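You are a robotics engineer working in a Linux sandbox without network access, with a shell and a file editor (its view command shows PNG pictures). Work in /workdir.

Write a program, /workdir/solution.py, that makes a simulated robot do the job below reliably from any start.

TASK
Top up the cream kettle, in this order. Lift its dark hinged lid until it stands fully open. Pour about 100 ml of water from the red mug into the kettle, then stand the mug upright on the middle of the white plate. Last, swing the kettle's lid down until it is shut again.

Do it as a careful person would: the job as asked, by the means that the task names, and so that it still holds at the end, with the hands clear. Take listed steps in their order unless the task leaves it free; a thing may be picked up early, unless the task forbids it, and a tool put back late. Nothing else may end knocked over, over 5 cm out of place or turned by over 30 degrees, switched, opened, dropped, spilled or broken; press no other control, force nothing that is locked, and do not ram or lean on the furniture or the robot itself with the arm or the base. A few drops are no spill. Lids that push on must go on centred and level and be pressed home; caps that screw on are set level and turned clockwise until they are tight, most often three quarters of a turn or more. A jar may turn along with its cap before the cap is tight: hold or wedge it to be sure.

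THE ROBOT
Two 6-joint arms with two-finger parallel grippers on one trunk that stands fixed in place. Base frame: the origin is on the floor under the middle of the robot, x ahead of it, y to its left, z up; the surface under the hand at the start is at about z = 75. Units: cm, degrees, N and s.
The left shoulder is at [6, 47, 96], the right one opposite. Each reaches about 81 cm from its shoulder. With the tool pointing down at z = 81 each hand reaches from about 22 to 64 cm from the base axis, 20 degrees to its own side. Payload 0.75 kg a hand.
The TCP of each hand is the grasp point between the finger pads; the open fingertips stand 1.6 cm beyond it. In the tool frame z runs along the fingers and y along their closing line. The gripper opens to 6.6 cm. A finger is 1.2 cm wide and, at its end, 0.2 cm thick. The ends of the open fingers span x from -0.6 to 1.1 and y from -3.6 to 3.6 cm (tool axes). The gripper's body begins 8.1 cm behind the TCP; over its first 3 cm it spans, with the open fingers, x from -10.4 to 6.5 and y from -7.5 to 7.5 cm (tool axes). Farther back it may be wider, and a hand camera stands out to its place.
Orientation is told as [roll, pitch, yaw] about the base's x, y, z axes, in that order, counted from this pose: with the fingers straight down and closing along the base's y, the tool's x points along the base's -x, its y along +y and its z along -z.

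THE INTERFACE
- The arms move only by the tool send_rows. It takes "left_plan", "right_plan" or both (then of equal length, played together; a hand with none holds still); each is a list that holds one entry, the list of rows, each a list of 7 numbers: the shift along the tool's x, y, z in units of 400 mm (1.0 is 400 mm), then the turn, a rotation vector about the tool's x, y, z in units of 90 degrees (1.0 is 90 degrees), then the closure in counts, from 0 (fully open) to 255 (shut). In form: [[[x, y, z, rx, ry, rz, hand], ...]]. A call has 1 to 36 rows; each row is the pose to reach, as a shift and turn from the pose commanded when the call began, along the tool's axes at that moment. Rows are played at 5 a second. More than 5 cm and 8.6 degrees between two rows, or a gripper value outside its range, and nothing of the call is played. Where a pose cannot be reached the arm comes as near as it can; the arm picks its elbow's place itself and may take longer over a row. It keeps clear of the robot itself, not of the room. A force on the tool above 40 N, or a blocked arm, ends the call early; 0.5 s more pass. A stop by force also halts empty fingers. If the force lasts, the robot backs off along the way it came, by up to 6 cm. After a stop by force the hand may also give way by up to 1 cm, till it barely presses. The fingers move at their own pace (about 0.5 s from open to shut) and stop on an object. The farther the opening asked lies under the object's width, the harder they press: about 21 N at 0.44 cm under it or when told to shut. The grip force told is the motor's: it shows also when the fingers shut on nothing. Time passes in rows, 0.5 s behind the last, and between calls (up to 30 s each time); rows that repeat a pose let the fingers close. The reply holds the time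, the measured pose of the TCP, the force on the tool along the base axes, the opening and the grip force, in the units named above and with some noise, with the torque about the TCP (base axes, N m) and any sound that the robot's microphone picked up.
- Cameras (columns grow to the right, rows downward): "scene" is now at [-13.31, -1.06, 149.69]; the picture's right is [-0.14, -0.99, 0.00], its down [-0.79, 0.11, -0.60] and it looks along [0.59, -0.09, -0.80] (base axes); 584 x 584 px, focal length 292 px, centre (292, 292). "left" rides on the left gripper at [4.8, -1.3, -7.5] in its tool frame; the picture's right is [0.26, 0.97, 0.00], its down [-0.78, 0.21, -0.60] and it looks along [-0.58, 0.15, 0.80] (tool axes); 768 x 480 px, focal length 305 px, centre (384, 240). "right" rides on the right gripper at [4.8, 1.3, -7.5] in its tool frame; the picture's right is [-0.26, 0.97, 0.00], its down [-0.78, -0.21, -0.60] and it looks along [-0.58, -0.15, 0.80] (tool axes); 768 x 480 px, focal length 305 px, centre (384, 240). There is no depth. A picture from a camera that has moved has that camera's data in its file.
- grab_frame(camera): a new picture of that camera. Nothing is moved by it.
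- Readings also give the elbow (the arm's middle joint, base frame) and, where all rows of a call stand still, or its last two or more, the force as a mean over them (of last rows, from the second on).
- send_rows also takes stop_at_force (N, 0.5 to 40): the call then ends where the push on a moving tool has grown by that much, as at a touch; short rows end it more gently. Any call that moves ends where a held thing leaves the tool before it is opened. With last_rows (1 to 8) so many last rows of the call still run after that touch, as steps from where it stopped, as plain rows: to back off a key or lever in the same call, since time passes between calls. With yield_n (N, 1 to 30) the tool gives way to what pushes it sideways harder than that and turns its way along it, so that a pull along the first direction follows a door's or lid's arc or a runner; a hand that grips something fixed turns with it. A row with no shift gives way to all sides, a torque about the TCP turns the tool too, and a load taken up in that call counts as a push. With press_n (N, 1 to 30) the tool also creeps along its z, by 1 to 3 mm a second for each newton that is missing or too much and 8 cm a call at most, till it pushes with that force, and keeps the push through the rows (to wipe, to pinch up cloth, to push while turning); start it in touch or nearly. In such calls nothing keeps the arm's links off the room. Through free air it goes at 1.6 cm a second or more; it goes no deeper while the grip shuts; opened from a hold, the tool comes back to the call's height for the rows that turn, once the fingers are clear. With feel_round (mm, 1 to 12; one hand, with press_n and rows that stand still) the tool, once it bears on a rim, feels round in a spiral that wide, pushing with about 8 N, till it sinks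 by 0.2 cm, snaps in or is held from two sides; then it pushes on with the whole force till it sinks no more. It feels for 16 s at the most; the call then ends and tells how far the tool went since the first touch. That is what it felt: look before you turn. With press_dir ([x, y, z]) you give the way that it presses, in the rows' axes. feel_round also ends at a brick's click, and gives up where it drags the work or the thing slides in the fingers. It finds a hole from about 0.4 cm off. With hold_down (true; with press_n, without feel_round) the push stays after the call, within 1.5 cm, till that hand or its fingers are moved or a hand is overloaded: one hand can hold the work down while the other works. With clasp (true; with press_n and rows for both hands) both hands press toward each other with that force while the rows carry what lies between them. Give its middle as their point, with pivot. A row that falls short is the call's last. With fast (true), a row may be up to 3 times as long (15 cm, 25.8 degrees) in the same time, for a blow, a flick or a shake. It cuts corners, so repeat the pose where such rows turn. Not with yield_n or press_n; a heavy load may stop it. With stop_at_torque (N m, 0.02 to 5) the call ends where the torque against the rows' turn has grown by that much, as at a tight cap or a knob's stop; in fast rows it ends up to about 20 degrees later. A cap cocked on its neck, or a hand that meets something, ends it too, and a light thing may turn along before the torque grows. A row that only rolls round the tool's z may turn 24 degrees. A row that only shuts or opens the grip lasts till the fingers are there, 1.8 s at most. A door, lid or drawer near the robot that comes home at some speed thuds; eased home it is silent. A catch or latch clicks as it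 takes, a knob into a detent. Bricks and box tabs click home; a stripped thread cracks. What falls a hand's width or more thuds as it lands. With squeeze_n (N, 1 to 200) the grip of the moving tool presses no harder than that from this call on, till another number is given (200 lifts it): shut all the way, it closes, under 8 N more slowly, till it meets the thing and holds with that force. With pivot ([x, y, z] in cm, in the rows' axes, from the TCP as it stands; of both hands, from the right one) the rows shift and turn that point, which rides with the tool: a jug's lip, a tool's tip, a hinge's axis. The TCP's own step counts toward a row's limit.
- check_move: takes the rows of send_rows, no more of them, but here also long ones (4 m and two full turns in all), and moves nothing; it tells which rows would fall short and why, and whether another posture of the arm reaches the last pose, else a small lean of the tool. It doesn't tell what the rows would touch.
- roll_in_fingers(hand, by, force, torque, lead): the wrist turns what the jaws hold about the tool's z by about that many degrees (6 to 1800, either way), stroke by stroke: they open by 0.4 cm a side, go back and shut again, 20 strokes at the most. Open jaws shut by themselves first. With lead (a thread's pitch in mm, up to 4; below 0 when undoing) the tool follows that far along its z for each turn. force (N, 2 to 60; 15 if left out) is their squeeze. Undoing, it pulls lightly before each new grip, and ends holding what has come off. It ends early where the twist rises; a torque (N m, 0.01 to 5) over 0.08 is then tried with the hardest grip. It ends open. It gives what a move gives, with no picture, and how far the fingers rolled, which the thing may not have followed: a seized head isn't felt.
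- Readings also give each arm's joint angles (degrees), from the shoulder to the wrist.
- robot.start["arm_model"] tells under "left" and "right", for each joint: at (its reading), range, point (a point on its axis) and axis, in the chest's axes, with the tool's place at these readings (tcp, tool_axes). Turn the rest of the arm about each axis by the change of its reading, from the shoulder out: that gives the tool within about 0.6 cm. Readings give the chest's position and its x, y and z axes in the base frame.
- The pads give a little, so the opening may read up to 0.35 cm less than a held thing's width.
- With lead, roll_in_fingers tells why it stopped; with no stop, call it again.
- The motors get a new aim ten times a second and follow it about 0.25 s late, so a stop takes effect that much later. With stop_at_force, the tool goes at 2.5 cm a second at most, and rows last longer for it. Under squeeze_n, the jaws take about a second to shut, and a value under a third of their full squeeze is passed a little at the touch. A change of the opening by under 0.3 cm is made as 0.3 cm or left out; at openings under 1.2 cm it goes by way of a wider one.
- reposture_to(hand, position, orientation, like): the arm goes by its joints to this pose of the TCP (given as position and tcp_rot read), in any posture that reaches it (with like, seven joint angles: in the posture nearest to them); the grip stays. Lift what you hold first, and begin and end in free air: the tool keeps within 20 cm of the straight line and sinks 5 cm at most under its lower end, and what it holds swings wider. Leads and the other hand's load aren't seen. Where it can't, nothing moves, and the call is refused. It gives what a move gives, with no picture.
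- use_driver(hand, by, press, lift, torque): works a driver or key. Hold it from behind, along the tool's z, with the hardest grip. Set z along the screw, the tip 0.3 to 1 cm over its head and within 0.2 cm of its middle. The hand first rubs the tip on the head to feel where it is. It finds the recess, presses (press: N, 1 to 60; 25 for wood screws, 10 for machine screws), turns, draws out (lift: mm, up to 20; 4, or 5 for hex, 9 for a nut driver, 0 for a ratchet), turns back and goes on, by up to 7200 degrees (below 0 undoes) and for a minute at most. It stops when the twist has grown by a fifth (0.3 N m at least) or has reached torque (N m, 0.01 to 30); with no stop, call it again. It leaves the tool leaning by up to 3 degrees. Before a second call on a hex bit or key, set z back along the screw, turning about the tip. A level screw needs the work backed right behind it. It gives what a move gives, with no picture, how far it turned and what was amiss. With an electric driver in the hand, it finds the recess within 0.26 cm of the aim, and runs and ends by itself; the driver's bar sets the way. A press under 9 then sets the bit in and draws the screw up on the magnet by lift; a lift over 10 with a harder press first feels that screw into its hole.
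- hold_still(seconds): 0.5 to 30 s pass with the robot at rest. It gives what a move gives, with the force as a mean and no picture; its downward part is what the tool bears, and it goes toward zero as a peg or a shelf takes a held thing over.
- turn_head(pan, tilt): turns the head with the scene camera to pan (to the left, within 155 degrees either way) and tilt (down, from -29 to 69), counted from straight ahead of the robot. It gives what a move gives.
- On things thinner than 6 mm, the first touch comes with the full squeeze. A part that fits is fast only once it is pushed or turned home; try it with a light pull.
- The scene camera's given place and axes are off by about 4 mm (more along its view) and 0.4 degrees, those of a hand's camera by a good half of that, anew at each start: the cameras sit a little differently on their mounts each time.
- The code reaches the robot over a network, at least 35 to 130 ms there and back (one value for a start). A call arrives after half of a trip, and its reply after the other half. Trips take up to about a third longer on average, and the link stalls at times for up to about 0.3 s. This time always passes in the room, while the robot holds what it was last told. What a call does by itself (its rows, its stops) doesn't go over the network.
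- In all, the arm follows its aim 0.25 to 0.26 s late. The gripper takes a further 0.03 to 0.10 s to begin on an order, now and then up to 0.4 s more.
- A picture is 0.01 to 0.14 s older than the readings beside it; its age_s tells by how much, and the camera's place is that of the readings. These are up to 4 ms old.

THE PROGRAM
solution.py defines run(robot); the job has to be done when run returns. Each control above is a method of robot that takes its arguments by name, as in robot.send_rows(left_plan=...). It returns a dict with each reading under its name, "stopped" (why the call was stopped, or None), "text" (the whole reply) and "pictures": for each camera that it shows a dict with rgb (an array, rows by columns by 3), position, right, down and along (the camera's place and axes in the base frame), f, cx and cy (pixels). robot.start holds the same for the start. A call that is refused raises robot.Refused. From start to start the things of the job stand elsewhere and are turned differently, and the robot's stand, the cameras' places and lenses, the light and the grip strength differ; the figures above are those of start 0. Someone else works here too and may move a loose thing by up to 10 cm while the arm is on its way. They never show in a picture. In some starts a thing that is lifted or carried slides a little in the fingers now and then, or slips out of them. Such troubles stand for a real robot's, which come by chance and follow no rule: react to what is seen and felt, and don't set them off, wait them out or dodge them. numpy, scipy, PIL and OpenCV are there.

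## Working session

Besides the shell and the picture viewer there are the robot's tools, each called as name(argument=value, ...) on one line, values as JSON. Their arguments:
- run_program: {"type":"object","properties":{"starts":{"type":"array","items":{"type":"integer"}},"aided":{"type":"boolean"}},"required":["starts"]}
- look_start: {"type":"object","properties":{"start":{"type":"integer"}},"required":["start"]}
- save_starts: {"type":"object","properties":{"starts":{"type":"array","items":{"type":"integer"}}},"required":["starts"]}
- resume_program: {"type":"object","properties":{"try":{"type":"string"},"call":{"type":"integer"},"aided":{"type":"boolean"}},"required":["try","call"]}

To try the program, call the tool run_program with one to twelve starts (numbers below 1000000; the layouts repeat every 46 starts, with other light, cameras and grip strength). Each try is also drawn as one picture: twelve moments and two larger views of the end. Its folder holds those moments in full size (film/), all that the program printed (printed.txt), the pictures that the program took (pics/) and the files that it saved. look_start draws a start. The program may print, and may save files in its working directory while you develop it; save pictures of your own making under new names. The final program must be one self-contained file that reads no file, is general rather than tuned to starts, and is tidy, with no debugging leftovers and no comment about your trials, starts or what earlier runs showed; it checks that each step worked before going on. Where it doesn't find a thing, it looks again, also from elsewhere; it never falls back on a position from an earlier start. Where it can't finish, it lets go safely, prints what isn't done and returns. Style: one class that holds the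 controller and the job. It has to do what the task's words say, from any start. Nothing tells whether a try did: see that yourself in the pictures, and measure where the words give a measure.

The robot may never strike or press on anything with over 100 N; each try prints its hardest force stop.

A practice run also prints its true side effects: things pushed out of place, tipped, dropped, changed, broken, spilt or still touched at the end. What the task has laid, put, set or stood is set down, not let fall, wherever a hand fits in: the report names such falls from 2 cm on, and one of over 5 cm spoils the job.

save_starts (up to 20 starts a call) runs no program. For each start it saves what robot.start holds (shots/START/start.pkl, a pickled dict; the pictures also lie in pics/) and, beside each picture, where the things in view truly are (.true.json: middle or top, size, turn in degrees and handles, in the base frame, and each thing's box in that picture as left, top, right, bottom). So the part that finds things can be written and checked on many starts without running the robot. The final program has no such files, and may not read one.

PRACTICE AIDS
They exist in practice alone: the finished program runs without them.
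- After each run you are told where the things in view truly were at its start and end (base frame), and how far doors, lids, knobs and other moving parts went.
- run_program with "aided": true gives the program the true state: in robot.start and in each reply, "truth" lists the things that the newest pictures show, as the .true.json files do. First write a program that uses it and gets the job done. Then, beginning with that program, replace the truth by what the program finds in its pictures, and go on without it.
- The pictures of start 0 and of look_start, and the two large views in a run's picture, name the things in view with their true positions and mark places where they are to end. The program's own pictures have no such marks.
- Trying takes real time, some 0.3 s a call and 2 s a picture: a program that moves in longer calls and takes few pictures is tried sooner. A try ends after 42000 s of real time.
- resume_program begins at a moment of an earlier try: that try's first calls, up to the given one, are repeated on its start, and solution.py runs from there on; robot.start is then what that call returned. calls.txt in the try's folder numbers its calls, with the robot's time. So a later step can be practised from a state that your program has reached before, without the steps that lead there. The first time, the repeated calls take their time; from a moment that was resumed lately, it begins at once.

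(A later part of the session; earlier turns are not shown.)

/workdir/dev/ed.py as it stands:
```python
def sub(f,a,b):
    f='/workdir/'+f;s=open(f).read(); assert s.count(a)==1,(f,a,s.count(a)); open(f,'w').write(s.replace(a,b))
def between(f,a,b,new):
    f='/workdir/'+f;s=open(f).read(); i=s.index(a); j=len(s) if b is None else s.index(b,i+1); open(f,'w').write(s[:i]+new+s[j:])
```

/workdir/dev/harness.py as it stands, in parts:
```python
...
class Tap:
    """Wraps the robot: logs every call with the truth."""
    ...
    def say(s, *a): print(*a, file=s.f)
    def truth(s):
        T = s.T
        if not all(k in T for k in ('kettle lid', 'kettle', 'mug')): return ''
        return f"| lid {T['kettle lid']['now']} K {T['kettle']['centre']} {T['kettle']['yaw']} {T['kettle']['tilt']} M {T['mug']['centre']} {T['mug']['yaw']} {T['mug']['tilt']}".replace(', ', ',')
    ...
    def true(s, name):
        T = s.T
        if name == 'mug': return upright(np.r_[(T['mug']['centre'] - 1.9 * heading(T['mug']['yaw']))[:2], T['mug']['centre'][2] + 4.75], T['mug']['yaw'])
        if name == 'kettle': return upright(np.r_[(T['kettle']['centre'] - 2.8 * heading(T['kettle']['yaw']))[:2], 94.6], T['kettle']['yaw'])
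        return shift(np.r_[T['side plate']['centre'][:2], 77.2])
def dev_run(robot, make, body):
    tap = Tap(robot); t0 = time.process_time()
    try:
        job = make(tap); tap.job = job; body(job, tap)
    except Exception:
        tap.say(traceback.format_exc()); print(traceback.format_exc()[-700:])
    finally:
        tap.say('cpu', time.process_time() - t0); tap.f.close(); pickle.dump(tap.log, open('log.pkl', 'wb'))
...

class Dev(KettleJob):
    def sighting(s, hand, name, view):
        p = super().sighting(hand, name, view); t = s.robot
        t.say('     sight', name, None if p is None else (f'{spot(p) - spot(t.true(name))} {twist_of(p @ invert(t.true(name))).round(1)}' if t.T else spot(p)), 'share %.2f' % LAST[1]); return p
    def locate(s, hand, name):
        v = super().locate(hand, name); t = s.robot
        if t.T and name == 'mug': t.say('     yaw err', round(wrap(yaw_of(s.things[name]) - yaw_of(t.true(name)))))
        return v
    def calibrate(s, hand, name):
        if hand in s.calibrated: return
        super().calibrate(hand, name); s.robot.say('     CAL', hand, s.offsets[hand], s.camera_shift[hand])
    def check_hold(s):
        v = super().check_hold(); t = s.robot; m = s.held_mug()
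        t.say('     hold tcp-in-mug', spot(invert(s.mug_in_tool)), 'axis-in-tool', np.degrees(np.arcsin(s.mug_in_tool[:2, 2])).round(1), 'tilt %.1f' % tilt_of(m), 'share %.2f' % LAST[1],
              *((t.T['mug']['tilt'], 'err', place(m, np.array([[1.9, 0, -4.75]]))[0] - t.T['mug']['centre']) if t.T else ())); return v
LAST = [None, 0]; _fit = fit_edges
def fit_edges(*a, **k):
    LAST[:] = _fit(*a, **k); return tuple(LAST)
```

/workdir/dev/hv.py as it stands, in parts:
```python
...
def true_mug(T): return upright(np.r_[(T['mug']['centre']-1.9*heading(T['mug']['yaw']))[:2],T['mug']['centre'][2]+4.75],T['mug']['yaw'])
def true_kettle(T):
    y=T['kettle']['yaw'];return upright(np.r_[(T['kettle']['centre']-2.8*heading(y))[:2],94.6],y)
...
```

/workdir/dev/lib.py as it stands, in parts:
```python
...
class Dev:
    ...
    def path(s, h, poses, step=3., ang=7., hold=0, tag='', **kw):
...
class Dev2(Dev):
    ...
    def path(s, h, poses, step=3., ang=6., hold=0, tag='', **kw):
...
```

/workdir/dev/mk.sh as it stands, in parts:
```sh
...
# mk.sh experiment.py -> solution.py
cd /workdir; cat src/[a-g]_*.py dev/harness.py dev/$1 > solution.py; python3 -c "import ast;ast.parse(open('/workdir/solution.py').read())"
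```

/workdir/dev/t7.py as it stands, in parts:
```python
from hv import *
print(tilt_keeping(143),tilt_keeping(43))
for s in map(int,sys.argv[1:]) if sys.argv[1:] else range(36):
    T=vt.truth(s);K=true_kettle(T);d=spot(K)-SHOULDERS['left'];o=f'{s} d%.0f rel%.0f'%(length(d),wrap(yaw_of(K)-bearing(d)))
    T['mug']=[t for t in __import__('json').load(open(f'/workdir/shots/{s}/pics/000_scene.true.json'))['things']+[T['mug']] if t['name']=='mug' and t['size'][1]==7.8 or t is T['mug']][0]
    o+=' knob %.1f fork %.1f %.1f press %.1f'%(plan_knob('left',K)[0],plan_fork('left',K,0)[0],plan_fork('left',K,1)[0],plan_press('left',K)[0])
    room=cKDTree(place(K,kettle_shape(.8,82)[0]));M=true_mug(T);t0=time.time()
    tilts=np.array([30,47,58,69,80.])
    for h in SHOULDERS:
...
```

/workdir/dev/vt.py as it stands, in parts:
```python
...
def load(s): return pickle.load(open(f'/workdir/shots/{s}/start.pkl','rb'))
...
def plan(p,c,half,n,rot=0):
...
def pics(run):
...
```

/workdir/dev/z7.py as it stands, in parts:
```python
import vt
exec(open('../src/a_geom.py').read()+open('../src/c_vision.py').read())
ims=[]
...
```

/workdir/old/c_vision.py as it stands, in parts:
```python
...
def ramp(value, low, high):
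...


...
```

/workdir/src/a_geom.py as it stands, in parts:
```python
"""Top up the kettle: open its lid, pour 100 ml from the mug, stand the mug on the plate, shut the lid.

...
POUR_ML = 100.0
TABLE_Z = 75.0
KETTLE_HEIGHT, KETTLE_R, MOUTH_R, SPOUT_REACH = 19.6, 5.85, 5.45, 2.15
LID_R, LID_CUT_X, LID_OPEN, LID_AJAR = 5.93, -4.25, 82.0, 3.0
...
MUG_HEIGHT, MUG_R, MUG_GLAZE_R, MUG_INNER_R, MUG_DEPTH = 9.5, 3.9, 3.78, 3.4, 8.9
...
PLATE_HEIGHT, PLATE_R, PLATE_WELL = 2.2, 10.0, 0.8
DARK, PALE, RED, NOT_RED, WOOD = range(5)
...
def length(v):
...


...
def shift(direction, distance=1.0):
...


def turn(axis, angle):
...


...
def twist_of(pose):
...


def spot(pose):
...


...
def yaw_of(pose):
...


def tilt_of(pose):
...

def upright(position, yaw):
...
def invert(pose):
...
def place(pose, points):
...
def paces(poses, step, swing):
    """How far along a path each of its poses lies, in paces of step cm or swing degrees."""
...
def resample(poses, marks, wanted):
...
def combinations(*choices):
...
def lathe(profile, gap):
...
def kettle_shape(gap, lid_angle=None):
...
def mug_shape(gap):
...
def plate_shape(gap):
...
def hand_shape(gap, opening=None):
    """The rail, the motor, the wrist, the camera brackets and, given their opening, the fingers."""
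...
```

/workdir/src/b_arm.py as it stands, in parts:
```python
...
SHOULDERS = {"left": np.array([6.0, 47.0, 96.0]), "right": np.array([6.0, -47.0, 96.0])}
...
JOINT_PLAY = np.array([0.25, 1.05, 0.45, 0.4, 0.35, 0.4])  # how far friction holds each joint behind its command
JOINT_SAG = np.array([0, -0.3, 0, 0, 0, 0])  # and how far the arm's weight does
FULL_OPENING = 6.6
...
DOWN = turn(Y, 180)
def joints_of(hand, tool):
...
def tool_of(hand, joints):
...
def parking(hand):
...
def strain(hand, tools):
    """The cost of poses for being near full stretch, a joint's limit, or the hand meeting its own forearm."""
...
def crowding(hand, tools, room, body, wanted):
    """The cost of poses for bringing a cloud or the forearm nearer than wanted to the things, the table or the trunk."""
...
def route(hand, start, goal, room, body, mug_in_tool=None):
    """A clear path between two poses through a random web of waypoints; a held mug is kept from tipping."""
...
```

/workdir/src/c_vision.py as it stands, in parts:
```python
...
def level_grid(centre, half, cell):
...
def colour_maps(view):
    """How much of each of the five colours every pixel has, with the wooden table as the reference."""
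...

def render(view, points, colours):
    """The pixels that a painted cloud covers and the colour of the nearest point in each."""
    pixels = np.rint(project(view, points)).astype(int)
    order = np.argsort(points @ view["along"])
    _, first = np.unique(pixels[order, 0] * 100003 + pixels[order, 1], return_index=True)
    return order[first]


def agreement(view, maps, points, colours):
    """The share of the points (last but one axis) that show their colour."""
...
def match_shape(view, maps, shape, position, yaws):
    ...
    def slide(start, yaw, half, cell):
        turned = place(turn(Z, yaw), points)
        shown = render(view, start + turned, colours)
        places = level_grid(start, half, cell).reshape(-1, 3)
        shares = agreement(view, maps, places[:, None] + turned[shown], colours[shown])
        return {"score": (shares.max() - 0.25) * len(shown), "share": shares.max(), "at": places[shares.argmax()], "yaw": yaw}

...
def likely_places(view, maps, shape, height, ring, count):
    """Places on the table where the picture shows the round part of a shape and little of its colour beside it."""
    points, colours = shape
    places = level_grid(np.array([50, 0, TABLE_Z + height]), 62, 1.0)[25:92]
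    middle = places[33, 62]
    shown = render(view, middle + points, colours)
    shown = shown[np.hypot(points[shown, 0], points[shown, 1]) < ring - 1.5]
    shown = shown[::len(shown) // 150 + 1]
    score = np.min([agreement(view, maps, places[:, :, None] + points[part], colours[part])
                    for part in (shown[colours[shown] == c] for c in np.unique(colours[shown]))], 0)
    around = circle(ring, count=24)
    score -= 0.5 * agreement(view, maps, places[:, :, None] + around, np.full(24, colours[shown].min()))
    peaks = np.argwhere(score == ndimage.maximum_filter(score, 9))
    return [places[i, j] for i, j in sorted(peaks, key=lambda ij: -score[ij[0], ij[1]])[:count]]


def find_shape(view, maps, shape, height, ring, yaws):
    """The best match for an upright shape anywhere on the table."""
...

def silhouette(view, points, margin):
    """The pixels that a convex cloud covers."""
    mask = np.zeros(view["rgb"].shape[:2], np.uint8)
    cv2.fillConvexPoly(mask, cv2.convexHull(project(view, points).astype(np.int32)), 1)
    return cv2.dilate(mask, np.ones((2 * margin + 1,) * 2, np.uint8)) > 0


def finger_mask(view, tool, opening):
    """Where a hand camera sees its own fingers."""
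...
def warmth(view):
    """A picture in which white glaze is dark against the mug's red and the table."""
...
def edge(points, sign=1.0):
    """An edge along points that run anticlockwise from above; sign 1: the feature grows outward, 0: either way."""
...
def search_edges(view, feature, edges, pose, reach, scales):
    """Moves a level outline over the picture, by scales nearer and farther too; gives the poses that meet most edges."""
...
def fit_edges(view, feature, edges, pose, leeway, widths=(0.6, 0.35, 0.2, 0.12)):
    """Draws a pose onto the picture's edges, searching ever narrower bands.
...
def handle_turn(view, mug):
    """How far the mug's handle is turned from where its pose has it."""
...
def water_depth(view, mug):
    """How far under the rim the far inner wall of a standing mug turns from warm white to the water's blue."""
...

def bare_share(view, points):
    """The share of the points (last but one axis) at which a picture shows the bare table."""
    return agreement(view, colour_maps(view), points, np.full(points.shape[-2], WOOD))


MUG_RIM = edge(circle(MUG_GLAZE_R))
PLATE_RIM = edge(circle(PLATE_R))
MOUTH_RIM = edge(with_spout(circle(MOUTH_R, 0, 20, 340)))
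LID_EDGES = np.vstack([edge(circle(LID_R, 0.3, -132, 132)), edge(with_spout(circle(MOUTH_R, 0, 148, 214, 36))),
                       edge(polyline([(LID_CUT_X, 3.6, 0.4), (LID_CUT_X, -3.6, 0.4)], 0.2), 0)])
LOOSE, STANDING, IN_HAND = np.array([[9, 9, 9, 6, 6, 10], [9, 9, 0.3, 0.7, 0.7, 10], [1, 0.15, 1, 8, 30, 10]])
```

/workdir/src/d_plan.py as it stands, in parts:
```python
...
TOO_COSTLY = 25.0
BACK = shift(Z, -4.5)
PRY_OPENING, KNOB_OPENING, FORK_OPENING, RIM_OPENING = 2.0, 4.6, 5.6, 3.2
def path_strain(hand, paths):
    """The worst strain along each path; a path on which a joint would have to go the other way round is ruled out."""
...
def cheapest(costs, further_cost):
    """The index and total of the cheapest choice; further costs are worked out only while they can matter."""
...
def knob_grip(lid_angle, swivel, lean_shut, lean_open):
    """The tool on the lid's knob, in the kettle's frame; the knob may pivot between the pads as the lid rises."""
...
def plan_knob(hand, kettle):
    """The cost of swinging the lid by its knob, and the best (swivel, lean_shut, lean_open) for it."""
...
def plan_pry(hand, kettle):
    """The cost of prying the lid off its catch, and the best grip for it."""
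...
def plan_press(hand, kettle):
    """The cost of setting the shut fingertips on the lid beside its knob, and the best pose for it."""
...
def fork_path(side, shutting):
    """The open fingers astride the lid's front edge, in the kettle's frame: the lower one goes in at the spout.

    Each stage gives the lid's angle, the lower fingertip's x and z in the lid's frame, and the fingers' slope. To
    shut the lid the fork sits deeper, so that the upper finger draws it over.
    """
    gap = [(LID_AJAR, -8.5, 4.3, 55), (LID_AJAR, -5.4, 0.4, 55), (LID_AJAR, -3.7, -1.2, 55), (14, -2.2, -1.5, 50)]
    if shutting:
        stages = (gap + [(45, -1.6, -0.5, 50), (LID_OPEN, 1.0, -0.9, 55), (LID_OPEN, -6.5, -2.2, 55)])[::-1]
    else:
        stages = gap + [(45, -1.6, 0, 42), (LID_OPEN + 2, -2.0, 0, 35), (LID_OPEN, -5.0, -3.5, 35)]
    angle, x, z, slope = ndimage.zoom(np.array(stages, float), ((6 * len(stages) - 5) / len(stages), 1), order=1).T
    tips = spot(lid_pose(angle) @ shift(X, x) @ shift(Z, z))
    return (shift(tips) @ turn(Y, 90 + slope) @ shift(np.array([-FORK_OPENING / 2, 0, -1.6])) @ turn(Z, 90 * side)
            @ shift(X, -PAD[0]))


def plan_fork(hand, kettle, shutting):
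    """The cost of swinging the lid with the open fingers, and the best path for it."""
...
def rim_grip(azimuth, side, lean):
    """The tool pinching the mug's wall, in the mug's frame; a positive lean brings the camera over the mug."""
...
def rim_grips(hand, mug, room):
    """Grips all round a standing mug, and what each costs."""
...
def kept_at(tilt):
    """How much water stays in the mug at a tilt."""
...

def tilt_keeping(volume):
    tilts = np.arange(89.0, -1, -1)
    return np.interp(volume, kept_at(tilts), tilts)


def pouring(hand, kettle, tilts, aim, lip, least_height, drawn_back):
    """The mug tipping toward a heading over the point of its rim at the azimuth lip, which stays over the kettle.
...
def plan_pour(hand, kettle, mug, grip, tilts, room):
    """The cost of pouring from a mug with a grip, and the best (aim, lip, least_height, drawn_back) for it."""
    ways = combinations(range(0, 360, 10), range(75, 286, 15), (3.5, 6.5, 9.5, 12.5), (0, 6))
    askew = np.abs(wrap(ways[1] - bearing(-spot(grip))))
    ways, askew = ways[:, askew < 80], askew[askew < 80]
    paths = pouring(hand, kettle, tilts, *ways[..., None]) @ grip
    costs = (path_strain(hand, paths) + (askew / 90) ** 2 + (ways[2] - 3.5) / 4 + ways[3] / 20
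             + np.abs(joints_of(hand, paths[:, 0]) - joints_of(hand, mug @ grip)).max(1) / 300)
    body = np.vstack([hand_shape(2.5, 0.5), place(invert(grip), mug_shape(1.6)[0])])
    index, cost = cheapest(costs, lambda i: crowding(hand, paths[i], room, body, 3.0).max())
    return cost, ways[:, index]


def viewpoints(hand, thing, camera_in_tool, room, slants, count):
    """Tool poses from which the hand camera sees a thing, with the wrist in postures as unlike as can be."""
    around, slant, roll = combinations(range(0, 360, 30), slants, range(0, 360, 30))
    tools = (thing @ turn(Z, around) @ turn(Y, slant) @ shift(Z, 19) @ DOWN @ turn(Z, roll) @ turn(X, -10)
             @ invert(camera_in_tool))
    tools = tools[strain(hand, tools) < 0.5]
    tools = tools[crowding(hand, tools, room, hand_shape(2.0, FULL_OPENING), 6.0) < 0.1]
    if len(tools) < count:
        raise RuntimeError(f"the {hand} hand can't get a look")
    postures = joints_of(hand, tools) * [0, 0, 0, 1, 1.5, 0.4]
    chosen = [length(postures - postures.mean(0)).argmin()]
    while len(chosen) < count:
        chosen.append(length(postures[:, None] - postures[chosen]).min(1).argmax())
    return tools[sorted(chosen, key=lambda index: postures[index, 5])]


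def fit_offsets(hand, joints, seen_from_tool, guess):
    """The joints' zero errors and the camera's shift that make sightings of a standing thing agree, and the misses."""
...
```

```bash
cd /workdir/dev; cat > t8.py <<'E'
from hv import *
T=vt.truth(21);K=true_kettle(T);room=cKDTree(place(K,kettle_shape(.8,82)[0]));M=true_mug(T)
print(spot(K),yaw_of(K),spot(M),yaw_of(M))
tilts=np.array([30,47,58,69,80.])
for h in SHOULDERS:
  for lean in (-40,-28,-14):
    C=combinations(range(0,360,10),range(-105,106,15),(3.5,6.5,9.5,12.5,15.5),(0,6,12),(-1,1))
    G=rim_grip(0*C[0],C[4],lean)
    P=pouring(h,K,tilts,C[0,:,None],180+C[1,:,None],C[2,:,None],C[3,:,None])@G[:,None]
    c=path_strain(h,P)+(C[1]/90)**2+(C[2]-3.5)/4+C[3]/20;m=mug_shape(1.6)[0];m=m[m[:,0]<4];hs=hand_shape(2.5,.5)
    i,cost=cheapest(c,lambda i:crowding(h,P[i],room,np.vstack([hs,place(invert(G[i]),m)]),3).max())
    print(h,lean,c.min().round(1),cost,C[:,i],strain(h,P[i]),joints_of(h,P[i])[:,2])
E
python3 t8.py; timeout 550 python3 t7.py 4 6 7 8 9 11 12 13 14 15 16 17 18 19 20 22 23 24 25 26 27 28 29 30 31 32 33 34 35 | sed -E 's/ +/ /g; s/\| r pick [^ ]+ [^ ]+ all inf//; s/fork inf inf //; s/\. / /g'
```

```text
[57.39  4.82 94.6 ] 96.00000000000001 [38.45 -2.73 84.45] 167.0
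left -40 0.4 3.8085646984598522 [350.   30.   15.5   6.    1. ] [0.  0.4 0.  0.  0. ] [62.38 50.65 59.46 66.23 71.35]
left -28 0.7 4.381057850589038 [20.  75.  15.5  6.   1. ] [0.   0.39 0.13 0.   0.  ] [57.2  50.72 61.32 68.01 71.62]
left -14 3.9 inf [   0.  -105.     3.5    0.    -1. ] [inf inf inf inf inf] [11.24 11.24 11.24 27.28 35.2 ]
right -40 1.8 3.4292767692070623 [90.  60.   6.5  6.   1. ] [0.   1.04 0.04 0.   0.  ] [57.65 48.53 54.87 57.53 57.42]
right -28 674.6 inf [   0.  -105.     3.5    0.    -1. ] [inf inf inf inf inf] [11.24 11.24 11.24 11.24 11.24]
right -14 inf inf [   0.  -105.     3.5    0.    -1. ] [inf inf inf inf inf] [11.24 11.24 11.24 11.24 11.24]
56.730906724741686 75.83715159753541
4 d59 rel107 knob 0.3 press 1.1 | l pick 1.0 inf all inf  1s
6 d52 rel120 knob 0.0 press 0.5 | l pick 0.0 0.2 all 1.4 [ 70 285 3.5 0 ]  23s
7 d55 rel140 knob 0.2 press 0.9 | l pick 0.0 0.2 all 2.9 [350 270 12.5 6 ]  8s
8 d56 rel-106 knob 0.1 press 0.8 | l pick 4.8 inf all inf  1s
9 d52 rel141 knob 0.0 press 0.7 | l pick 0.3 0.4 all 2.8 [330 285 12.5 0 ]  4s
11 d50 rel22 knob inf fork 2.5 2.5 press 0.2 | l pick 0.0 0.2 all 0.8 [ 90 285 3.5 0 ]  22s
12 d47 rel142 knob 0.0 press 0.3 | l pick 0.9 1.0 all 2.7 [ 80 165 6.5 0 ] | r pick 0.0 1.0 all 3.1 [ 90 165 6.5 6 ] 4s
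13 d52 rel137 knob 0.0 press 0.7 | l pick 0.0 0.6 all 2.1 [ 50 120 6.5 6 ] | r pick 0.0 5.0 all 12.8 [100 150 6.5 6 ] 14s
14 d52 rel108 knob 0.0 press 0.5 | l pick 0.0 0.2 all 1.9 [ 80 285 3.5 0 ]  15s
15 d49 rel131 knob 0.0 press 0.4 | l pick inf inf all inf | r pick 0.0 0.9 all 1.8 [ 90 285 3.5 6 ] 3s
16 d56 rel-75 knob 1.0 press 0.7 | l pick 0.9 0.9 all 2.1 [310 90 6.5 0 ]  2s
17 d53 rel117 knob 0.0 press 0.7 | l pick 0.0 0.2 all 2.0 [ 70 150 3.5 6 ]  7s
18 d61 rel152 knob 0.4 press 1.7 | l pick inf inf all inf  1s
19 d52 rel-116 knob 0.0 press 0.5 | l pick 0.9 1.0 all 2.7 [270 210 6.5 0 ]  4s
20 d58 rel107 knob 0.2 press 1.0 | l pick 0.9 0.9 all 3.2 [ 20 135 12.5 0 ]  7s
22 d55 rel112 knob 0.1 press 0.8 | l pick 0.9 0.9 all 3.2 [340 90 12.5 0 ] | r pick 0.0 0.9 all 6.8 [100 285 3.5 6 ] 5s
23 d50 rel124 knob 0.0 press 0.5 | l pick 0.0 0.2 all 1.5 [ 70 165 3.5 0 ]  18s
24 d55 rel-96 knob 0.2 press 0.7 | l pick 0.0 0.7 all 1.9 [280 90 3.5 6 ]  15s
25 d52 rel-37 knob inf fork 2.5 2.5 press 0.3 | l pick 0.9 0.9 all 1.4 [280 75 3.5 0 ]  0s
26 d57 rel-73 knob 1.0 press 0.7 | l pick 0.0 0.2 all 1.8 [290 90 6.5 6 ]  12s
27 d48 rel30 knob inf fork 2.5 2.5 press 0.1 | l pick 0.1 0.2 all 0.6 [ 90 255 3.5 0 ]  6s
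28 d50 rel1 knob inf fork 2.5 2.5 press 0.2 | l pick 0.0 0.2 all 0.5 [ 90 285 3.5 0 ]  6s
29 d55 rel-127 knob 0.1 press 0.9 | l pick 0.0 0.2 all 3.0 [ 20 225 12.5 6 ]  9s
30 d54 rel125 knob 0.1 press 0.8 | l pick 0.0 0.2 all 1.6 [ 60 255 6.5 6 ]  18s
31 d53 rel62 knob 1.4 fork 2.5 7.7 press 0.4 | l pick inf inf all inf  1s
32 d42 rel-160 knob 0.0 press 0.1 | l pick 0.0 0.0 all 0.6 [270 210 3.5 0 ]  11s
33 d53 rel-39 knob inf fork 2.5 2.5 press 0.4 | l pick 2.8 2.8 all 4.9 [ 90 285 3.5 0 ]  2s
34 d54 rel-159 knob 0.1 press 0.9 | l pick 0.1 0.2 all 2.7 [280 90 12.5 0 ]  13s
35 d56 rel20 knob inf fork 2.5 2.8 press 0.7 | l pick inf inf all inf  1s
```

```bash
cd /workdir/dev; python3 - <<'E'
from ed import *
sub('src/d_plan.py','(3.5, 6.5, 9.5, 12.5), (0, 6))','(3.5, 6.5, 9.5, 12.5, 15.5), (0, 6))')
sub('src/d_plan.py','ways, askew = ways[:, askew < 80], askew[askew < 80]','ways, askew = ways[:, askew < 95], askew[askew < 95]')
sub('src/d_plan.py','def viewpoints','''def plan_take(hand, kettle, mug, tilts, room):
    """The cost of taking a standing mug and pouring from it, and the best grip for both."""
    grips, costs = rim_grips(hand, mug, room)
    index, cost = cheapest(costs, lambda i: plan_pour(hand, kettle, mug, grips[i], tilts, room)[0])
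    return cost, grips[index]


def plan_carry(hand, mug, goal, room):
    """The cost of carrying a standing mug to a goal, and the best grip for it."""
    grips, costs = rim_grips(hand, mug, room)
    costs += rim_grips(hand, goal, room)[1] + np.abs(joints_of(hand, goal @ grips) - joints_of(hand, mug @ grips)).max(1) / 200
    return costs.min(), grips[costs.argmin()]


def best_plan(plans, purpose):
    """The cheapest of some (cost, ...) plans, without its cost."""
    cost, *plan = min(plans, key=lambda plan: plan[0])
    if cost >= TOO_COSTLY:
        raise RuntimeError(f"no arm reaches well enough to {purpose}")
    return plan


def viewpoints''')
between('src/c_vision.py','def bare_share','MUG_RIM = edge','''def bare_share(view, maps, points):
    """The share of the points (last but one axis) at which a picture shows the bare table."""
    return agreement(view, maps, points, np.full(points.shape[-2], WOOD))


''')
E
cat > ../src/e_ctrl.py <<'E'
# ---------------------------------------------------------------- the controller and the job

class KettleJob:
    def __init__(self, robot):
        self.robot = robot
        self.readings = robot.start
        self.offsets = {hand: np.zeros(6) for hand in SHOULDERS}
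        self.camera_shift = {hand: np.zeros(3) for hand in SHOULDERS}
        self.calibrated = set()
        self.commanded = {hand: self.joints(hand) for hand in SHOULDERS}
        self.aimed = {hand: self.tool(hand) for hand in SHOULDERS}
        self.opening = {hand: FULL_OPENING for hand in SHOULDERS}
        self.worker = None  # the hand that is out over the table
        self.way_out = None  # while its fingers are at a thing: the opening and the pose that free them
        self.mug_in_tool = None
        self.things, self.overview = {}, None
        self.lid_angle, self.clicked = 0.0, False
        self.first_volume = None

    # ------------------------------------------------------------ moving

    def joints(self, hand):
        """The joint angles that go with the tool's pose as the motors read it."""
        roll, pitch, yaw = self.readings[hand + "_tcp_rot"]
        return joints_of(hand, upright(self.readings[hand + "_position"], yaw) @ turn(Y, pitch) @ turn(X, roll) @ DOWN)

    def tool(self, hand):
        return tool_of(hand, self.joints(hand) + self.offsets[hand])

    def width(self, hand):
        return self.readings[hand + "_gripper_width"]

    def send(self, hand, commands, openings=None):
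        steps = invert(tool_of(hand, self.commanded[hand])) @ tool_of(hand, np.array(commands))
        closure = 255 * ramp(np.full(len(steps), self.opening[hand]) if openings is None else openings, FULL_OPENING, 0)
        rows = np.column_stack([spot(steps) / 40, twist_of(steps) / 90, closure])
        self.readings = self.robot.send_rows(**{hand + "_plan": [rows.tolist()]})
        self.commanded[hand] = commands[-1]
        self.clicked |= "click" in str(self.readings.get("heard"))
        if self.readings["stopped"] or "out of reach" in self.readings["text"]:
            self.commanded[hand], self.aimed[hand] = self.joints(hand), self.tool(hand)
            raise RuntimeError(f"the {hand} arm was stopped: {self.readings['stopped'] or 'out of reach'}")

    def grip(self, hand, opening):
        openings = np.r_[np.linspace(min(self.width(hand), FULL_OPENING), opening, 6)[1:], opening, opening]
        self.opening[hand] = opening
        self.send(hand, [self.commanded[hand]] * len(openings), openings)

    def pinch(self, hand, least, most):
        self.grip(hand, 0)
        if not least < self.width(hand) < most:
            raise RuntimeError(f"the {hand} fingers didn't get a good hold")

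    def move(self, hand, poses, pace=1.0, touching=False):
        """Eases the tool along a path, making up for the joints' zero errors, sag and friction.

        In free air the path starts where the tool is. In touch with something it starts where the tool was last
        aimed, so that the push doesn't build up from move to move.
        """
        poses = np.array([self.aimed[hand] if touching else self.tool(hand), *poses])
        before = joints_of(hand, poses[0]) - self.offsets[hand]
        lag = np.clip(self.commanded[hand] - before, -JOINT_PLAY - 1.2, JOINT_PLAY + 1.2)
        play = np.clip(lag - JOINT_SAG, -JOINT_PLAY, JOINT_PLAY)
        sag = lag - play
        self.aimed[hand] = poses[-1]
        marks = paces(poses, 1.9 * pace, 4.0 * pace)
        calls = int(np.ceil(marks[-1] / 34))
        ease = (1 - np.cos(np.linspace(0, np.pi, int(marks[-1] / calls) + 3)[1:])) / 2
        for call in range(calls):
            commands = []
            for joints in joints_of(hand, resample(poses, marks, (call + ease) / calls * marks[-1])) - self.offsets[hand]:
                play = np.clip(play + np.clip(6 * (joints - before), -1.2, 1.2), -JOINT_PLAY, JOINT_PLAY)
                commands.append(joints + sag + play)
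                before = joints
            self.send(hand, commands)

    def settle(self, hand, pose, tolerance=0.2, pace=0.4):
        for _ in range(3):
            self.move(hand, [pose], pace)
            if length(spot(self.tool(hand)) - spot(pose)) < tolerance:
                return

    def shape(self, name, gap):
        return kettle_shape(gap, self.lid_angle) if name == "kettle" else mug_shape(gap) if name == "mug" else plate_shape(gap)

    def room(self, *names):
        return cKDTree(np.vstack([place(self.things[name], self.shape(name, 0.8)[0]) for name in names or self.things]))

    def travel(self, hand, goal):
        """Takes a hand to a pose by a clear way, after parking the other one."""
        if self.worker != hand:
            self.park()
        self.worker = hand
        body, room, pace = hand_shape(2.0, max(self.opening[hand], self.width(hand))), self.room(), 1.0
        if self.mug_in_tool is not None:
            body, room, pace = np.vstack([body, place(self.mug_in_tool, mug_shape(1.2)[0])]), self.room("kettle", "plate"), 0.55
        for leg in route(hand, self.tool(hand), goal, room, body, self.mug_in_tool):
            self.move(hand, leg[1:], pace)

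    def stand_aside(self, hand):
        """Draws a raised arm in and swings it about its shoulder, out of the head camera's view of the table."""
        parked = joints_of(hand, parking(hand))
        for moving in ([0, 1, 1, 1, 1, 0], [1, 0, 0, 0, 0, 1]):
            for _ in range(8):
                joints = joints_of(hand, self.tool(hand))
                try:
                    self.move(hand, tool_of(hand, np.linspace(joints, np.where(moving, parked, joints), 20)[1:]))
                    break
                except RuntimeError:  # the friction of an outstretched arm can read as a push
                    continue

    def park(self):
        if self.worker:
            self.travel(self.worker, parking(self.worker))
            self.worker = None

    def reach(self, hand, name, above, grip, opening):
        """Brings the fingers to a grip on a thing by way of a pose above it, with a last look from there."""
        self.opening[hand] = opening
        self.travel(hand, self.things[name] @ above)
        if (name == "kettle" and self.lid_angle == LID_OPEN) or not self.locate(hand, name):
            self.confirm(name)
        self.way_out = opening, invert(grip) @ above
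        self.settle(hand, self.things[name] @ shift(spot(above) - spot(grip), 0.6) @ grip)
        self.settle(hand, self.things[name] @ grip, 0.15)

    def let_go(self):
        (opening, step), hand = self.way_out, self.worker
        self.grip(hand, opening)
        self.move(hand, [self.tool(hand) @ step], 0.5)
        self.way_out = None

    # ------------------------------------------------------------ looking

    def picture(self, camera):
        """A new picture; a hand camera's place is corrected by its arm's calibration."""
        view = dict(self.robot.grab_frame(camera=camera)["pictures"][camera])
        keys = "right", "down", "along", "position"
        view["pose"] = np.vstack([np.column_stack([view[key] for key in keys]), [0, 0, 0, 1]])
        if camera in SHOULDERS:
            in_tool = shift(self.camera_shift[camera]) @ invert(tool_of(camera, self.joints(camera))) @ view["pose"]
            view["pose"] = self.tool(camera) @ in_tool
        view.update(zip(keys, view["pose"][:3].T))
        if camera in SHOULDERS:
            view["hidden"] = finger_mask(view, self.tool(camera), self.width(camera))
        return view

    def survey(self):
        """Finds the things with the head camera, turning the head to look again for any that it misses."""
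        self.park()
        found = {}
        pan, tilt = self.robot.start["head pan, tilt"]
        for aside, lower in ((0, 0), (20, -5), (-20, -5), (0, -10)):
            if aside or lower:
                self.readings = self.robot.turn_head(pan=pan + aside, tilt=tilt + lower)
            self.overview = self.picture("scene")
            found = {**find_things(self.overview), **found}
            if len(found) == 3:
                self.things = {name: match["pose"] for name, match in found.items()}
                self.lid_angle = found["kettle"]["lid_angle"]
                return
        raise RuntimeError("can't see the " + " or the ".join(sorted({"kettle", "mug", "plate"} - set(found))))

    def confirm(self, name):
        """Makes sure with the head camera that no table has come to light where a thing was."""
        points, colours = self.shape(name, 0.3)
        points = place(self.things[name], points[colours != DARK])
        points = points[render(self.overview, points)]
        then, now = (bare_share(view, colour_maps(view), points) for view in (self.overview, self.picture("scene")))
        if now > then + 0.08:
            raise RuntimeError(f"the {name} isn't where it was")

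    def sighting(self, hand, name, view):
        """A standing thing's pose in a hand camera's picture, or None if it isn't near where it was."""
        feature, edges = {"kettle": (brightness, MOUTH_RIM if self.lid_angle == LID_OPEN else LID_EDGES),
                          "mug": (warmth, MUG_RIM), "plate": (warmth, PLATE_RIM)}[name]
        scales, leeway = ([1.0], STANDING) if hand in self.calibrated else (np.arange(0.86, 1.17, 0.025), LOOSE)
        image = feature(view)
        pose, share = max((fit_edges(view, image, edges, rough, leeway)
                           for rough in search_edges(view, image, edges, self.things[name], 5.0, scales)), key=lambda fit: fit[1])
        return pose if share > 0.5 else None

    def locate(self, hand, name):
        """Takes a thing's place from a new picture of a hand camera; returns the picture if it shows the thing."""
        view = self.picture(hand)
        pose = self.sighting(hand, name, view)
        if pose is None:
            return None
        self.things[name] = upright(spot(pose), yaw_of(pose) + (handle_turn(view, pose) if name == "mug" else 0))
        return view

    def visit(self, hand, name, count):
        """Takes a hand's camera to one viewpoint of a thing after another."""
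        camera = invert(self.tool(hand)) @ self.picture(hand)["pose"]
        slants = (22, 30, 38) if name == "mug" else (10, 25, 40, 55)
        self.opening[hand] = FULL_OPENING
        for pose in viewpoints(hand, self.things[name], camera, self.room(), slants, count):
            self.travel(hand, pose)
            yield

    def calibrate(self, hand):
        """Looks at a thing in easy reach in several postures to learn the zero errors of an arm's joints."""
        if hand in self.calibrated:
            return
        name = "kettle" if hand == "left" else "mug"
        joints, seen = [], []
        for _ in self.visit(hand, name, 6):
            sighting = self.sighting(hand, name, self.picture(hand))
            if sighting is not None:
                joints.append(self.joints(hand))
                seen.append(invert(self.tool(hand)) @ sighting)
        if len(seen) < 5:
            raise RuntimeError(f"the {name} isn't where it was")
        offsets, camera_shift, misses = fit_offsets(hand, np.array(joints), np.array(seen), self.things[name])
        if np.sum(misses < 0.35) < 4:
            raise RuntimeError(f"the looks at the {name} don't agree")
        self.offsets[hand], self.camera_shift[hand] = offsets, camera_shift
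        self.calibrated.add(hand)

    def inspect(self, hand, name, count=1):
        """Looks at a thing closely; gives the pictures that show it, each with its pose."""
        self.calibrate(hand)
        looks = [(self.locate(hand, name), self.things[name]) for _ in self.visit(hand, name, count)]
        if not looks[-1][0]:
            raise RuntimeError(f"the {name} isn't as it should be")
        return [look for look in looks if look[0]]

    def gauge(self, hand):
        """How much water the standing mug holds."""
        depth = np.median([water_depth(view, mug) for view, mug in self.inspect(hand, "mug", 4)])
        return np.pi * MUG_INNER_R ** 2 * (MUG_DEPTH - depth)

E
cat > ../src/f_lid.py <<'E'
    # ------------------------------------------------------------ the lid

    def unlatch(self):
        """Spreads the lid off its catch, which may hold more than the kettle weighs."""
        grip, hand = best_plan([(*plan_pry(hand, self.things["kettle"]), hand) for hand in SHOULDERS], "free the lid")
        self.inspect(hand, "kettle")
        self.reach(hand, "kettle", grip @ BACK, grip, PRY_OPENING)
        self.grip(hand, 4.8)
        rim = -MOUTH_R * X
        for angle in range(5, 26, 5):
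            if self.width(hand) < 4.2:
                self.move(hand, [self.things["kettle"] @ shift(rim) @ turn(Y, -angle) @ shift(-rim) @ grip], 0.4, touching=True)
        if self.width(hand) < 4.2:
            raise RuntimeError("the lid's catch didn't give")
        self.lid_angle = LID_AJAR
        self.let_go()

    def swing_by_knob(self, hand, grip, angle):
        hold = knob_grip(self.lid_angle, *grip)
        self.reach(hand, "kettle", hold @ BACK, hold, KNOB_OPENING)
        self.pinch(hand, 1.5, 2.9)
        arc = np.linspace(self.lid_angle, angle + 5 * np.sign(angle - self.lid_angle), 20)
        self.move(hand, self.things["kettle"] @ knob_grip(arc[1:], *grip), 0.5, touching=True)
        self.let_go()

    def swing_by_fork(self, hand, path, _):
        self.reach(hand, "kettle", path[0], path[6], FORK_OPENING)
        self.way_out = FORK_OPENING, BACK
        for stage in path[7:].reshape(-1, 6, 4, 4):
            self.move(hand, self.things["kettle"] @ stage, 0.35, touching=True)
        self.way_out = None

    def swing_lid(self, angle):
        kettle, plans = self.things["kettle"], []
        for hand in SHOULDERS:
            plans += [(*plan_knob(hand, kettle), hand, self.swing_by_knob),
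                      (*plan_fork(hand, kettle, angle < self.lid_angle), hand, self.swing_by_fork)]
        way, hand, swing = best_plan(plans, "swing the lid")
        self.inspect(hand, "kettle")
        swing(hand, way, angle)
        self.lid_angle = angle
        self.inspect(hand, "kettle")

    def open_lid(self):
        if self.lid_angle != LID_OPEN:
            self.unlatch()
            self.swing_lid(LID_OPEN)
        self.clicked = False

    def shut_lid(self):
        if self.lid_angle == LID_OPEN:
            self.swing_lid(LID_AJAR)
        touch, hand = best_plan([(*plan_press(hand, self.things["kettle"]), hand) for hand in SHOULDERS], "press the lid home")
        self.inspect(hand, "kettle")
        self.reach(hand, "kettle", shift(Z, 5) @ touch, shift(Z, 1) @ touch, 0)
        for depth in (1, 2, 3, 4):
            self.move(hand, [shift(Z, -depth) @ self.things["kettle"] @ touch], 0.3, touching=True)
            if self.clicked:
                break
        self.move(hand, [shift(Z, 1) @ self.things["kettle"] @ touch], 0.4, touching=True)
        self.let_go()
        if not self.clicked:
            raise RuntimeError("the lid didn't click home")
        self.park()

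E
cat > ../src/g_job.py <<'E'
    # ------------------------------------------------------------ the mug

    def held_mug(self):
        return self.tool(self.worker) @ self.mug_in_tool

    def check_hold(self):
        """Sees how the mug sits in the fingers now; tells whether it sits as it did."""
        view, tool, before = self.picture(self.worker), self.tool(self.worker), self.mug_in_tool
        rim = edge(place(before, MUG_RIM[:, :3]))
        moved, share = max((fit_edges(view, warmth(view), rim, tool, IN_HAND, (1.2, 0.7, 0.35, 0.18, 0.1)[first:])
                            for first in (2, 0)), key=lambda fit: fit[1])
        if share < 0.5 or self.width(self.worker) < 0.15:
            raise RuntimeError("the mug doesn't sit well in the fingers")
        self.mug_in_tool = invert(tool) @ moved @ before
        return paces(np.array([before, self.mug_in_tool]), 0.7, 6)[-1] < 1

    def pick_up(self, hand, grip):
        self.reach(hand, "mug", shift(Z, 6.5) @ grip, grip, RIM_OPENING)
        self.pinch(hand, 0.15, 1.6)
        self.mug_in_tool = invert(self.tool(hand)) @ self.things["mug"]
        self.move(hand, [shift(Z, 2.5) @ self.tool(hand)], 0.25)
        self.check_hold()

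    def bring_over(self, goal):
        self.travel(self.worker, shift(Z, 4) @ goal @ invert(self.mug_in_tool))

    def set_down(self, goal):
        grip = invert(self.mug_in_tool)
        self.settle(self.worker, shift(Z, 1.2) @ goal @ grip, 0.25, 0.3)
        self.move(self.worker, [shift(Z, -0.6) @ goal @ grip], 0.15)
        self.things["mug"], self.mug_in_tool = goal, None
        self.way_out = RIM_OPENING, invert(grip) @ shift(Z, 6.5) @ grip
        self.let_go()

    def carry(self, goals):
        """The right hand takes the mug to the easiest of some poses."""
        self.inspect("right", "mug")
        room = self.room("kettle", "plate")
        grip, goal = best_plan([(*plan_carry("right", self.things["mug"], goal, room), goal) for goal in goals], "carry the mug")
        self.pick_up("right", grip)
        self.bring_over(goal)
        self.check_hold()
        self.confirm("plate")
        self.set_down(goal)

    def shared_spot(self):
        """A bare place for the mug, as near to both shoulders as there is room."""
        view, maps = self.overview, colour_maps(self.overview)
        maps[WOOD, silhouette(view, place(self.things["mug"], mug_shape(1.0)[0]), 5)] = 1
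        places = level_grid(np.array([41, 0, TABLE_Z]), 14, 1.0).reshape(-1, 3)
        costs = (np.max([length(places - shoulder) for shoulder in SHOULDERS.values()], 0)
                 - 100 * bare_share(view, maps, places[:, None] + lathe([(0, 0), (7.5, 0)], 1.0))
                 - 3 * np.minimum(self.room("kettle", "plate").query(places + 6 * Z)[0], 13))
        return places[costs.argmin()] + MUG_HEIGHT * Z

    def choose_pourer(self, tilts):
        """The hand that pours best; where that helps much, the mug is first set down within easy reach of both."""
        kettle, room, spare = self.things["kettle"], self.room("kettle", "plate"), self.shared_spot()
        stands = [self.things["mug"]] + [upright(spare, yaw) for yaw in (0, 120, 240)]
        options = list(itertools.product(range(len(stands)), SHOULDERS))
        index, cost = cheapest([2.0 * (stand > 0) for stand, _ in options],
                               lambda i: plan_take(options[i][1], kettle, stands[options[i][0]], tilts, room)[0])
        stand, hand = best_plan([(cost, *options[index])], "pour")
        if stand:
            self.carry([stands[stand]])
        return hand

    def tip(self, hand, tilts):
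        """Tips the held mug over the kettle through a range of tilts, and stands it back where it was."""
        for _ in range(3):
            way, = best_plan([plan_pour(hand, self.things["kettle"], self.held_mug(), invert(self.mug_in_tool), tilts,
                                        self.room("kettle", "plate"))], "pour")
            stages = np.concatenate([np.linspace(a, b, 8, endpoint=False) for a, b in zip(tilts, tilts[1:])] + [tilts[-1:]])
            mugs = pouring(hand, self.things["kettle"], stages, *way)
            self.travel(hand, mugs[0] @ invert(self.mug_in_tool))
            if self.check_hold():
                break
        self.confirm("kettle")
        self.move(hand, mugs[:9] @ invert(self.mug_in_tool), 0.2)
        self.check_hold()
        tools = mugs @ invert(self.mug_in_tool)
        self.settle(hand, tools[8], 0.4, 0.1)
        self.move(hand, tools[9:], 0.16)
        self.check_hold()
        self.move(hand, [mugs[-1] @ invert(self.mug_in_tool)], 0.1)
        self.readings = self.robot.hold_still(seconds=3)
        self.move(hand, tools[-2::-1], 0.4)

    def pour(self):
        """Pours by tilt, and tells from the water's level before and after how much has gone."""
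        self.open_lid()
        hand = self.choose_pourer(pouring_tilts(1.5 * POUR_ML, POUR_ML / 2))
        volume, overdo = self.gauge(hand), 0.0
        self.first_volume = self.first_volume or volume
        keep = max(self.first_volume - POUR_ML, 0)
        for _ in range(3):
            if volume < keep + 10:
                break
            tilts = pouring_tilts(volume, keep - overdo)
            grip, = best_plan([plan_take(hand, self.things["kettle"], self.things["mug"], tilts, self.room("kettle", "plate"))], "pour")
            self.pick_up(hand, grip)
            self.tip(hand, tilts)
            self.bring_over(self.things["mug"])
            self.check_hold()
            self.set_down(self.things["mug"])
            volume = self.gauge(hand)
            overdo += min(volume - keep, 20) * 0.7
        print(f"poured about {self.first_volume - volume:.0f} ml")
        if volume > keep + 15:
            raise RuntimeError("too little water has come out")

    def stand_mug_on_plate(self):
        for _ in range(3):
            self.inspect("right", "plate")
            middle = spot(self.things["plate"]) * [1, 1, 0] + (TABLE_Z + PLATE_WELL + MUG_HEIGHT) * Z
            self.carry(upright(np.tile(middle, (6, 1)), yaw_of(self.things["mug"]) + np.arange(0, 360, 60)))
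            self.survey()
            if length((spot(self.things["mug"]) - spot(self.things["plate"]))[:2]) < 1.5:
                return
        raise RuntimeError("the mug is off the plate's middle")

    # ------------------------------------------------------------ the job

    def come_clear(self):
        """Stands a held mug back where it was, frees the fingers and parks the hand."""
        if self.mug_in_tool is not None and self.width(self.worker) > 0.15:
            self.bring_over(self.things["mug"])
            self.set_down(self.things["mug"])
        self.mug_in_tool = None
        if self.way_out:
            self.let_go()
        self.park()

    def attempt(self, step):
        """Tries a step a few times, with clear hands and a fresh look at the table after each trouble."""
        for again in range(6):
            try:
                if again:
                    self.come_clear()
                    self.survey()
                step()
                return True
            except (RuntimeError, self.robot.Refused) as trouble:
                print("trouble:", trouble)
        return False

    def run(self):
        steps = {"find the things": self.survey, "open the lid": self.open_lid, "pour the water": self.pour,
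                 "stand the mug on the plate": self.stand_mug_on_plate, "shut the lid": self.shut_lid}
        for hand in SHOULDERS:
            self.stand_aside(hand)
        for done, step in enumerate(steps.values()):
            if not self.attempt(step):
                self.attempt(self.come_clear)
                print("not done:", ", ".join(list(steps)[done:]))
                return
        print("done")


def run(robot):
    KettleJob(robot).run()
E
python3 - <<'E'
from ed import *
sub('src/d_plan.py','''def tilt_keeping(volume):
    tilts = np.arange(89.0, -1, -1)
    return np.interp(volume, kept_at(tilts), tilts)
''','''def pouring_tilts(volume, keep):
    """Five tilts: one that is safe for carrying, then from just short of the first water on till keep is left."""
    tilts = np.arange(89.0, -1, -1)
    brimming, last = np.interp([volume, keep], kept_at(tilts), tilts)
    ready = min(brimming - 9, 55)
    return np.r_[ready - 18, np.linspace(ready, last, 4)]
''')
sub('src/c_vision.py','''def render(view, points, colours):
    """The pixels that a painted cloud covers and the colour of the nearest point in each."""''','''def render(view, points):
    """The indices of a cloud's points that are the nearest in their pixels."""''')
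sub('src/c_vision.py','render(view, points, colours)','render(view, points)')
sub('src/c_vision.py','render(view, start + turned, colours)','render(view, start + turned)')
sub('src/c_vision.py','render(view, middle + points, colours)','render(view, middle + points)')
sub('src/c_vision.py','def silhouette','''def find_things(view):
    """The matches for those of the kettle, the mug and the plate that a picture of the head camera shows."""
    maps, all_round = colour_maps(view), range(0, 360, 10)
    kettles = [dict(find_shape(view, maps, kettle_shape(0.22, angle), KETTLE_HEIGHT, 9.5, all_round), lid_angle=angle)
               for angle in (0.0, LID_OPEN)]
    kettle = max(kettles, key=lambda match: match["quality"])
    mug = find_shape(view, maps, mug_shape(0.18), MUG_HEIGHT, 6.5, all_round)
    maps[PALE, silhouette(view, place(mug["pose"], mug_shape(1.0)[0]), 1)] = 0.8
    plate = find_shape(view, maps, plate_shape(0.22), PLATE_HEIGHT, 11.6, [0])
    if length((spot(mug["pose"]) - spot(plate["pose"]))[:2]) < PLATE_R:
        ray = view["position"] - spot(mug["pose"])
        mug["pose"] = shift(ray, PLATE_WELL / ray[2]) @ mug["pose"]
    return {name: match for name, match, least in (("kettle", kettle, 0.45), ("mug", mug, 0.4), ("plate", plate, 0.5))
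            if match["quality"] > least}


def silhouette''')
between('dev/harness.py','class Dev',None,'''class Dev(KettleJob):
    holder = property(lambda s: s.worker if s.mug_in_tool is not None else None)
    def sighting(s, hand, name, view):
        LAST.clear(); p = super().sighting(hand, name, view); t = s.robot
        t.say('     sight', name, None if p is None else (f'{spot(p) - spot(t.true(name))} {twist_of(p @ invert(t.true(name))).round(1)}' if t.T else spot(p)), 'share %.2f' % max(LAST)); return p
    def calibrate(s, hand):
        if hand in s.calibrated: return
        super().calibrate(hand); s.robot.say('== CAL', hand, s.offsets[hand], s.camera_shift[hand])
    def check_hold(s):
        LAST.clear()
        try: v = super().check_hold()
        finally:
            t = s.robot; m = s.held_mug()
            t.say('== hold', spot(invert(s.mug_in_tool))[2].round(1), np.degrees(np.arcsin(s.mug_in_tool[:2, 2])).round(1), 'w', s.width(s.worker), 'tilt %.1f' % tilt_of(m), 'sh %.2f' % max(LAST),
              *((t.T['mug']['tilt'], 'err', (place(m, np.array([[1.9, 0, -4.75]]))[0] - t.T['mug']['centre']).round(1)) if t.T else ()))
        return v
    def gauge(s, hand):
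        DEP.clear(); v = super().gauge(hand); s.robot.say('== gauge %.0f' % v, np.array(DEP)); return v
    def survey(s):
        super().survey(); s.robot.say('== survey lid', s.lid_angle, *[f'{k} {spot(v).round(1)} {yaw_of(v):.0f} q{FOUND[k]["quality"]:.2f}' for k, v in s.things.items() if k in FOUND])
    def confirm(s, name):
        BARE.clear()
        try: super().confirm(name)
        finally: s.robot.say('== confirm', name, np.array(BARE))
LAST, DEP, BARE, FOUND, TAP = [], [], [], {}, []
def _spy(name, note):
    f = globals()[name]
    def g(*a, **k):
        r = f(*a, **k); note(r, *a); return r
    globals()[name] = g
_spy('fit_edges', lambda r, *a: LAST.append(r[1])); _spy('water_depth', lambda r, *a: DEP.append(r)); _spy('bare_share', lambda r, *a: BARE.append(r)); _spy('find_things', lambda r, *a: FOUND.update(r))
_spy('best_plan', lambda r, plans, why: TAP[0].say('== plan', why, '%.1f' % min(p[0] for p in plans), *[getattr(x, '__name__', x) for x in r if np.ndim(x) < 2]))
_print = print
def print(*a, **k):
    if not k: TAP[0].say('== PRINT', *a)
    _print(*a, **k)
''')
sub('dev/harness.py','tap = Tap(robot); t0','tap = Tap(robot); TAP[:] = [tap]; t0')
E
echo "def run(robot): dev_run(robot, Dev, lambda j, tap: j.run())" > full.py; sed -i 's/\[a-e\]_/[a-g]_/' hv.py
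cat > q8.py <<'E'
from hv import *
def both(p):
    maps=colour_maps(p);return [find_shape(p,maps,kettle_shape(.22,a),KETTLE_HEIGHT,9.5,range(0,360,10)) for a in (0,82)]
for run in ('015_start1','013_start21','013_start1'):
    for q in vt.pics(run):
        if q['cam']=='scene':
            t=time.time();print(run,q['T']['kettle lid']['now'],q['T']['kettle']['yaw'],[(round(m['quality'],2),round(m['score']),round(yaw_of(m['pose']))) for m in both(q)],round(time.time()-t))
for s in range(0,36,2):
    print(s,[(round(float(m['quality']),2),round(m['score'])) for m in both(vt.load(s)['pictures']['scene'])],end='; ')
E
python3 q8.py
```

```text
Traceback (most recent call last):
  File "/workdir/dev/q8.py", line 1, in <module>
    from hv import *
  File "/workdir/dev/hv.py", line 2, in <module>
    for f in sorted(glob.glob('/workdir/src/[a-g]_*.py')): exec(compile(open(f).read(),f,'exec'))
                                                                ~~~~~~~^^^^^^^^^^^^^^^^^^^^^^^^^
  File "/workdir/src/f_lid.py", line 3
    def unlatch(self):
IndentationError: unexpected indent
```

```bash
cd /workdir/dev; python3 - <<'E'
from ed import *
sub('dev/hv.py',"for f in sorted(glob.glob('/workdir/src/[a-g]_*.py')): exec(compile(open(f).read(),f,'exec'))","_s=''.join(open(f).read() for f in sorted(glob.glob('/workdir/src/[a-g]_*.py')));open('/tmp/all.py','w').write(_s);exec(compile(_s,'/tmp/all.py','exec'))")
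E
python3 q8.py | sed 's/np.float64//g'
```

```text
015_start1 -0.0 -31.0 [(np.float32(0.71), 1964, -30), (np.float32(0.48), 1828, -28)] 5
015_start1 81.8 -30.0 [(np.float32(0.71), 2191, -28), (np.float32(0.8), 2783, -28)] 5
015_start1 2.9 -28.0 [(np.float32(0.71), 1965, -28), (np.float32(0.46), 1822, -28)] 5
013_start21 -0.0 96.0 [(np.float32(0.71), 2008, 94), (np.float32(0.56), 1962, 96)] 5
013_start21 82.0 104.0 [(np.float32(0.78), 2264, 104), (np.float32(0.81), 2469, 104)] 5
013_start1 -0.0 -31.0 [(np.float32(0.71), 1964, -30), (np.float32(0.48), 1828, -28)] 5
013_start1 -0.0 -31.0 [(np.float32(0.7), 1951, -30), (np.float32(0.47), 1828, -30)] 4
013_start1 -0.0 -31.0 [(np.float32(0.7), 1953, -30), (np.float32(0.46), 1818, -30)] 5
0 [(0.71, 2133), (0.52, 2080)]; 2 [(0.74, 1576), (0.65, 1590)]; 4 [(0.71, 1131), (0.67, 1249)]; 6 [(0.79, 1449), (0.61, 1379)]; 8 [(0.64, 1193), (0.59, 1219)]; 10 [(0.75, 1359), (0.27, 1075)]; 12 [(0.75, 1658), (0.58, 1563)]; 14 [(0.76, 1431), (0.67, 1556)]; 16 [(0.71, 1361), (0.63, 1363)]; 18 [(0.73, 1610), (0.6, 1574)]; 20 [(0.7, 2153), (0.65, 2339)]; 22 [(0.76, 2295), (0.67, 2387)]; 24 [(0.6, 1041), (0.51, 1085)]; 26 [(0.74, 1238), (0.3, 1300)]; 28 [(0.74, 1267), (0.54, 1231)]; 30 [(0.77, 1303), (0.64, 1258)]; 32 [(0.75, 1340), (0.54, 1264)]; 34 [(0.68, 1790), (0.35, 1702)]; 
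```

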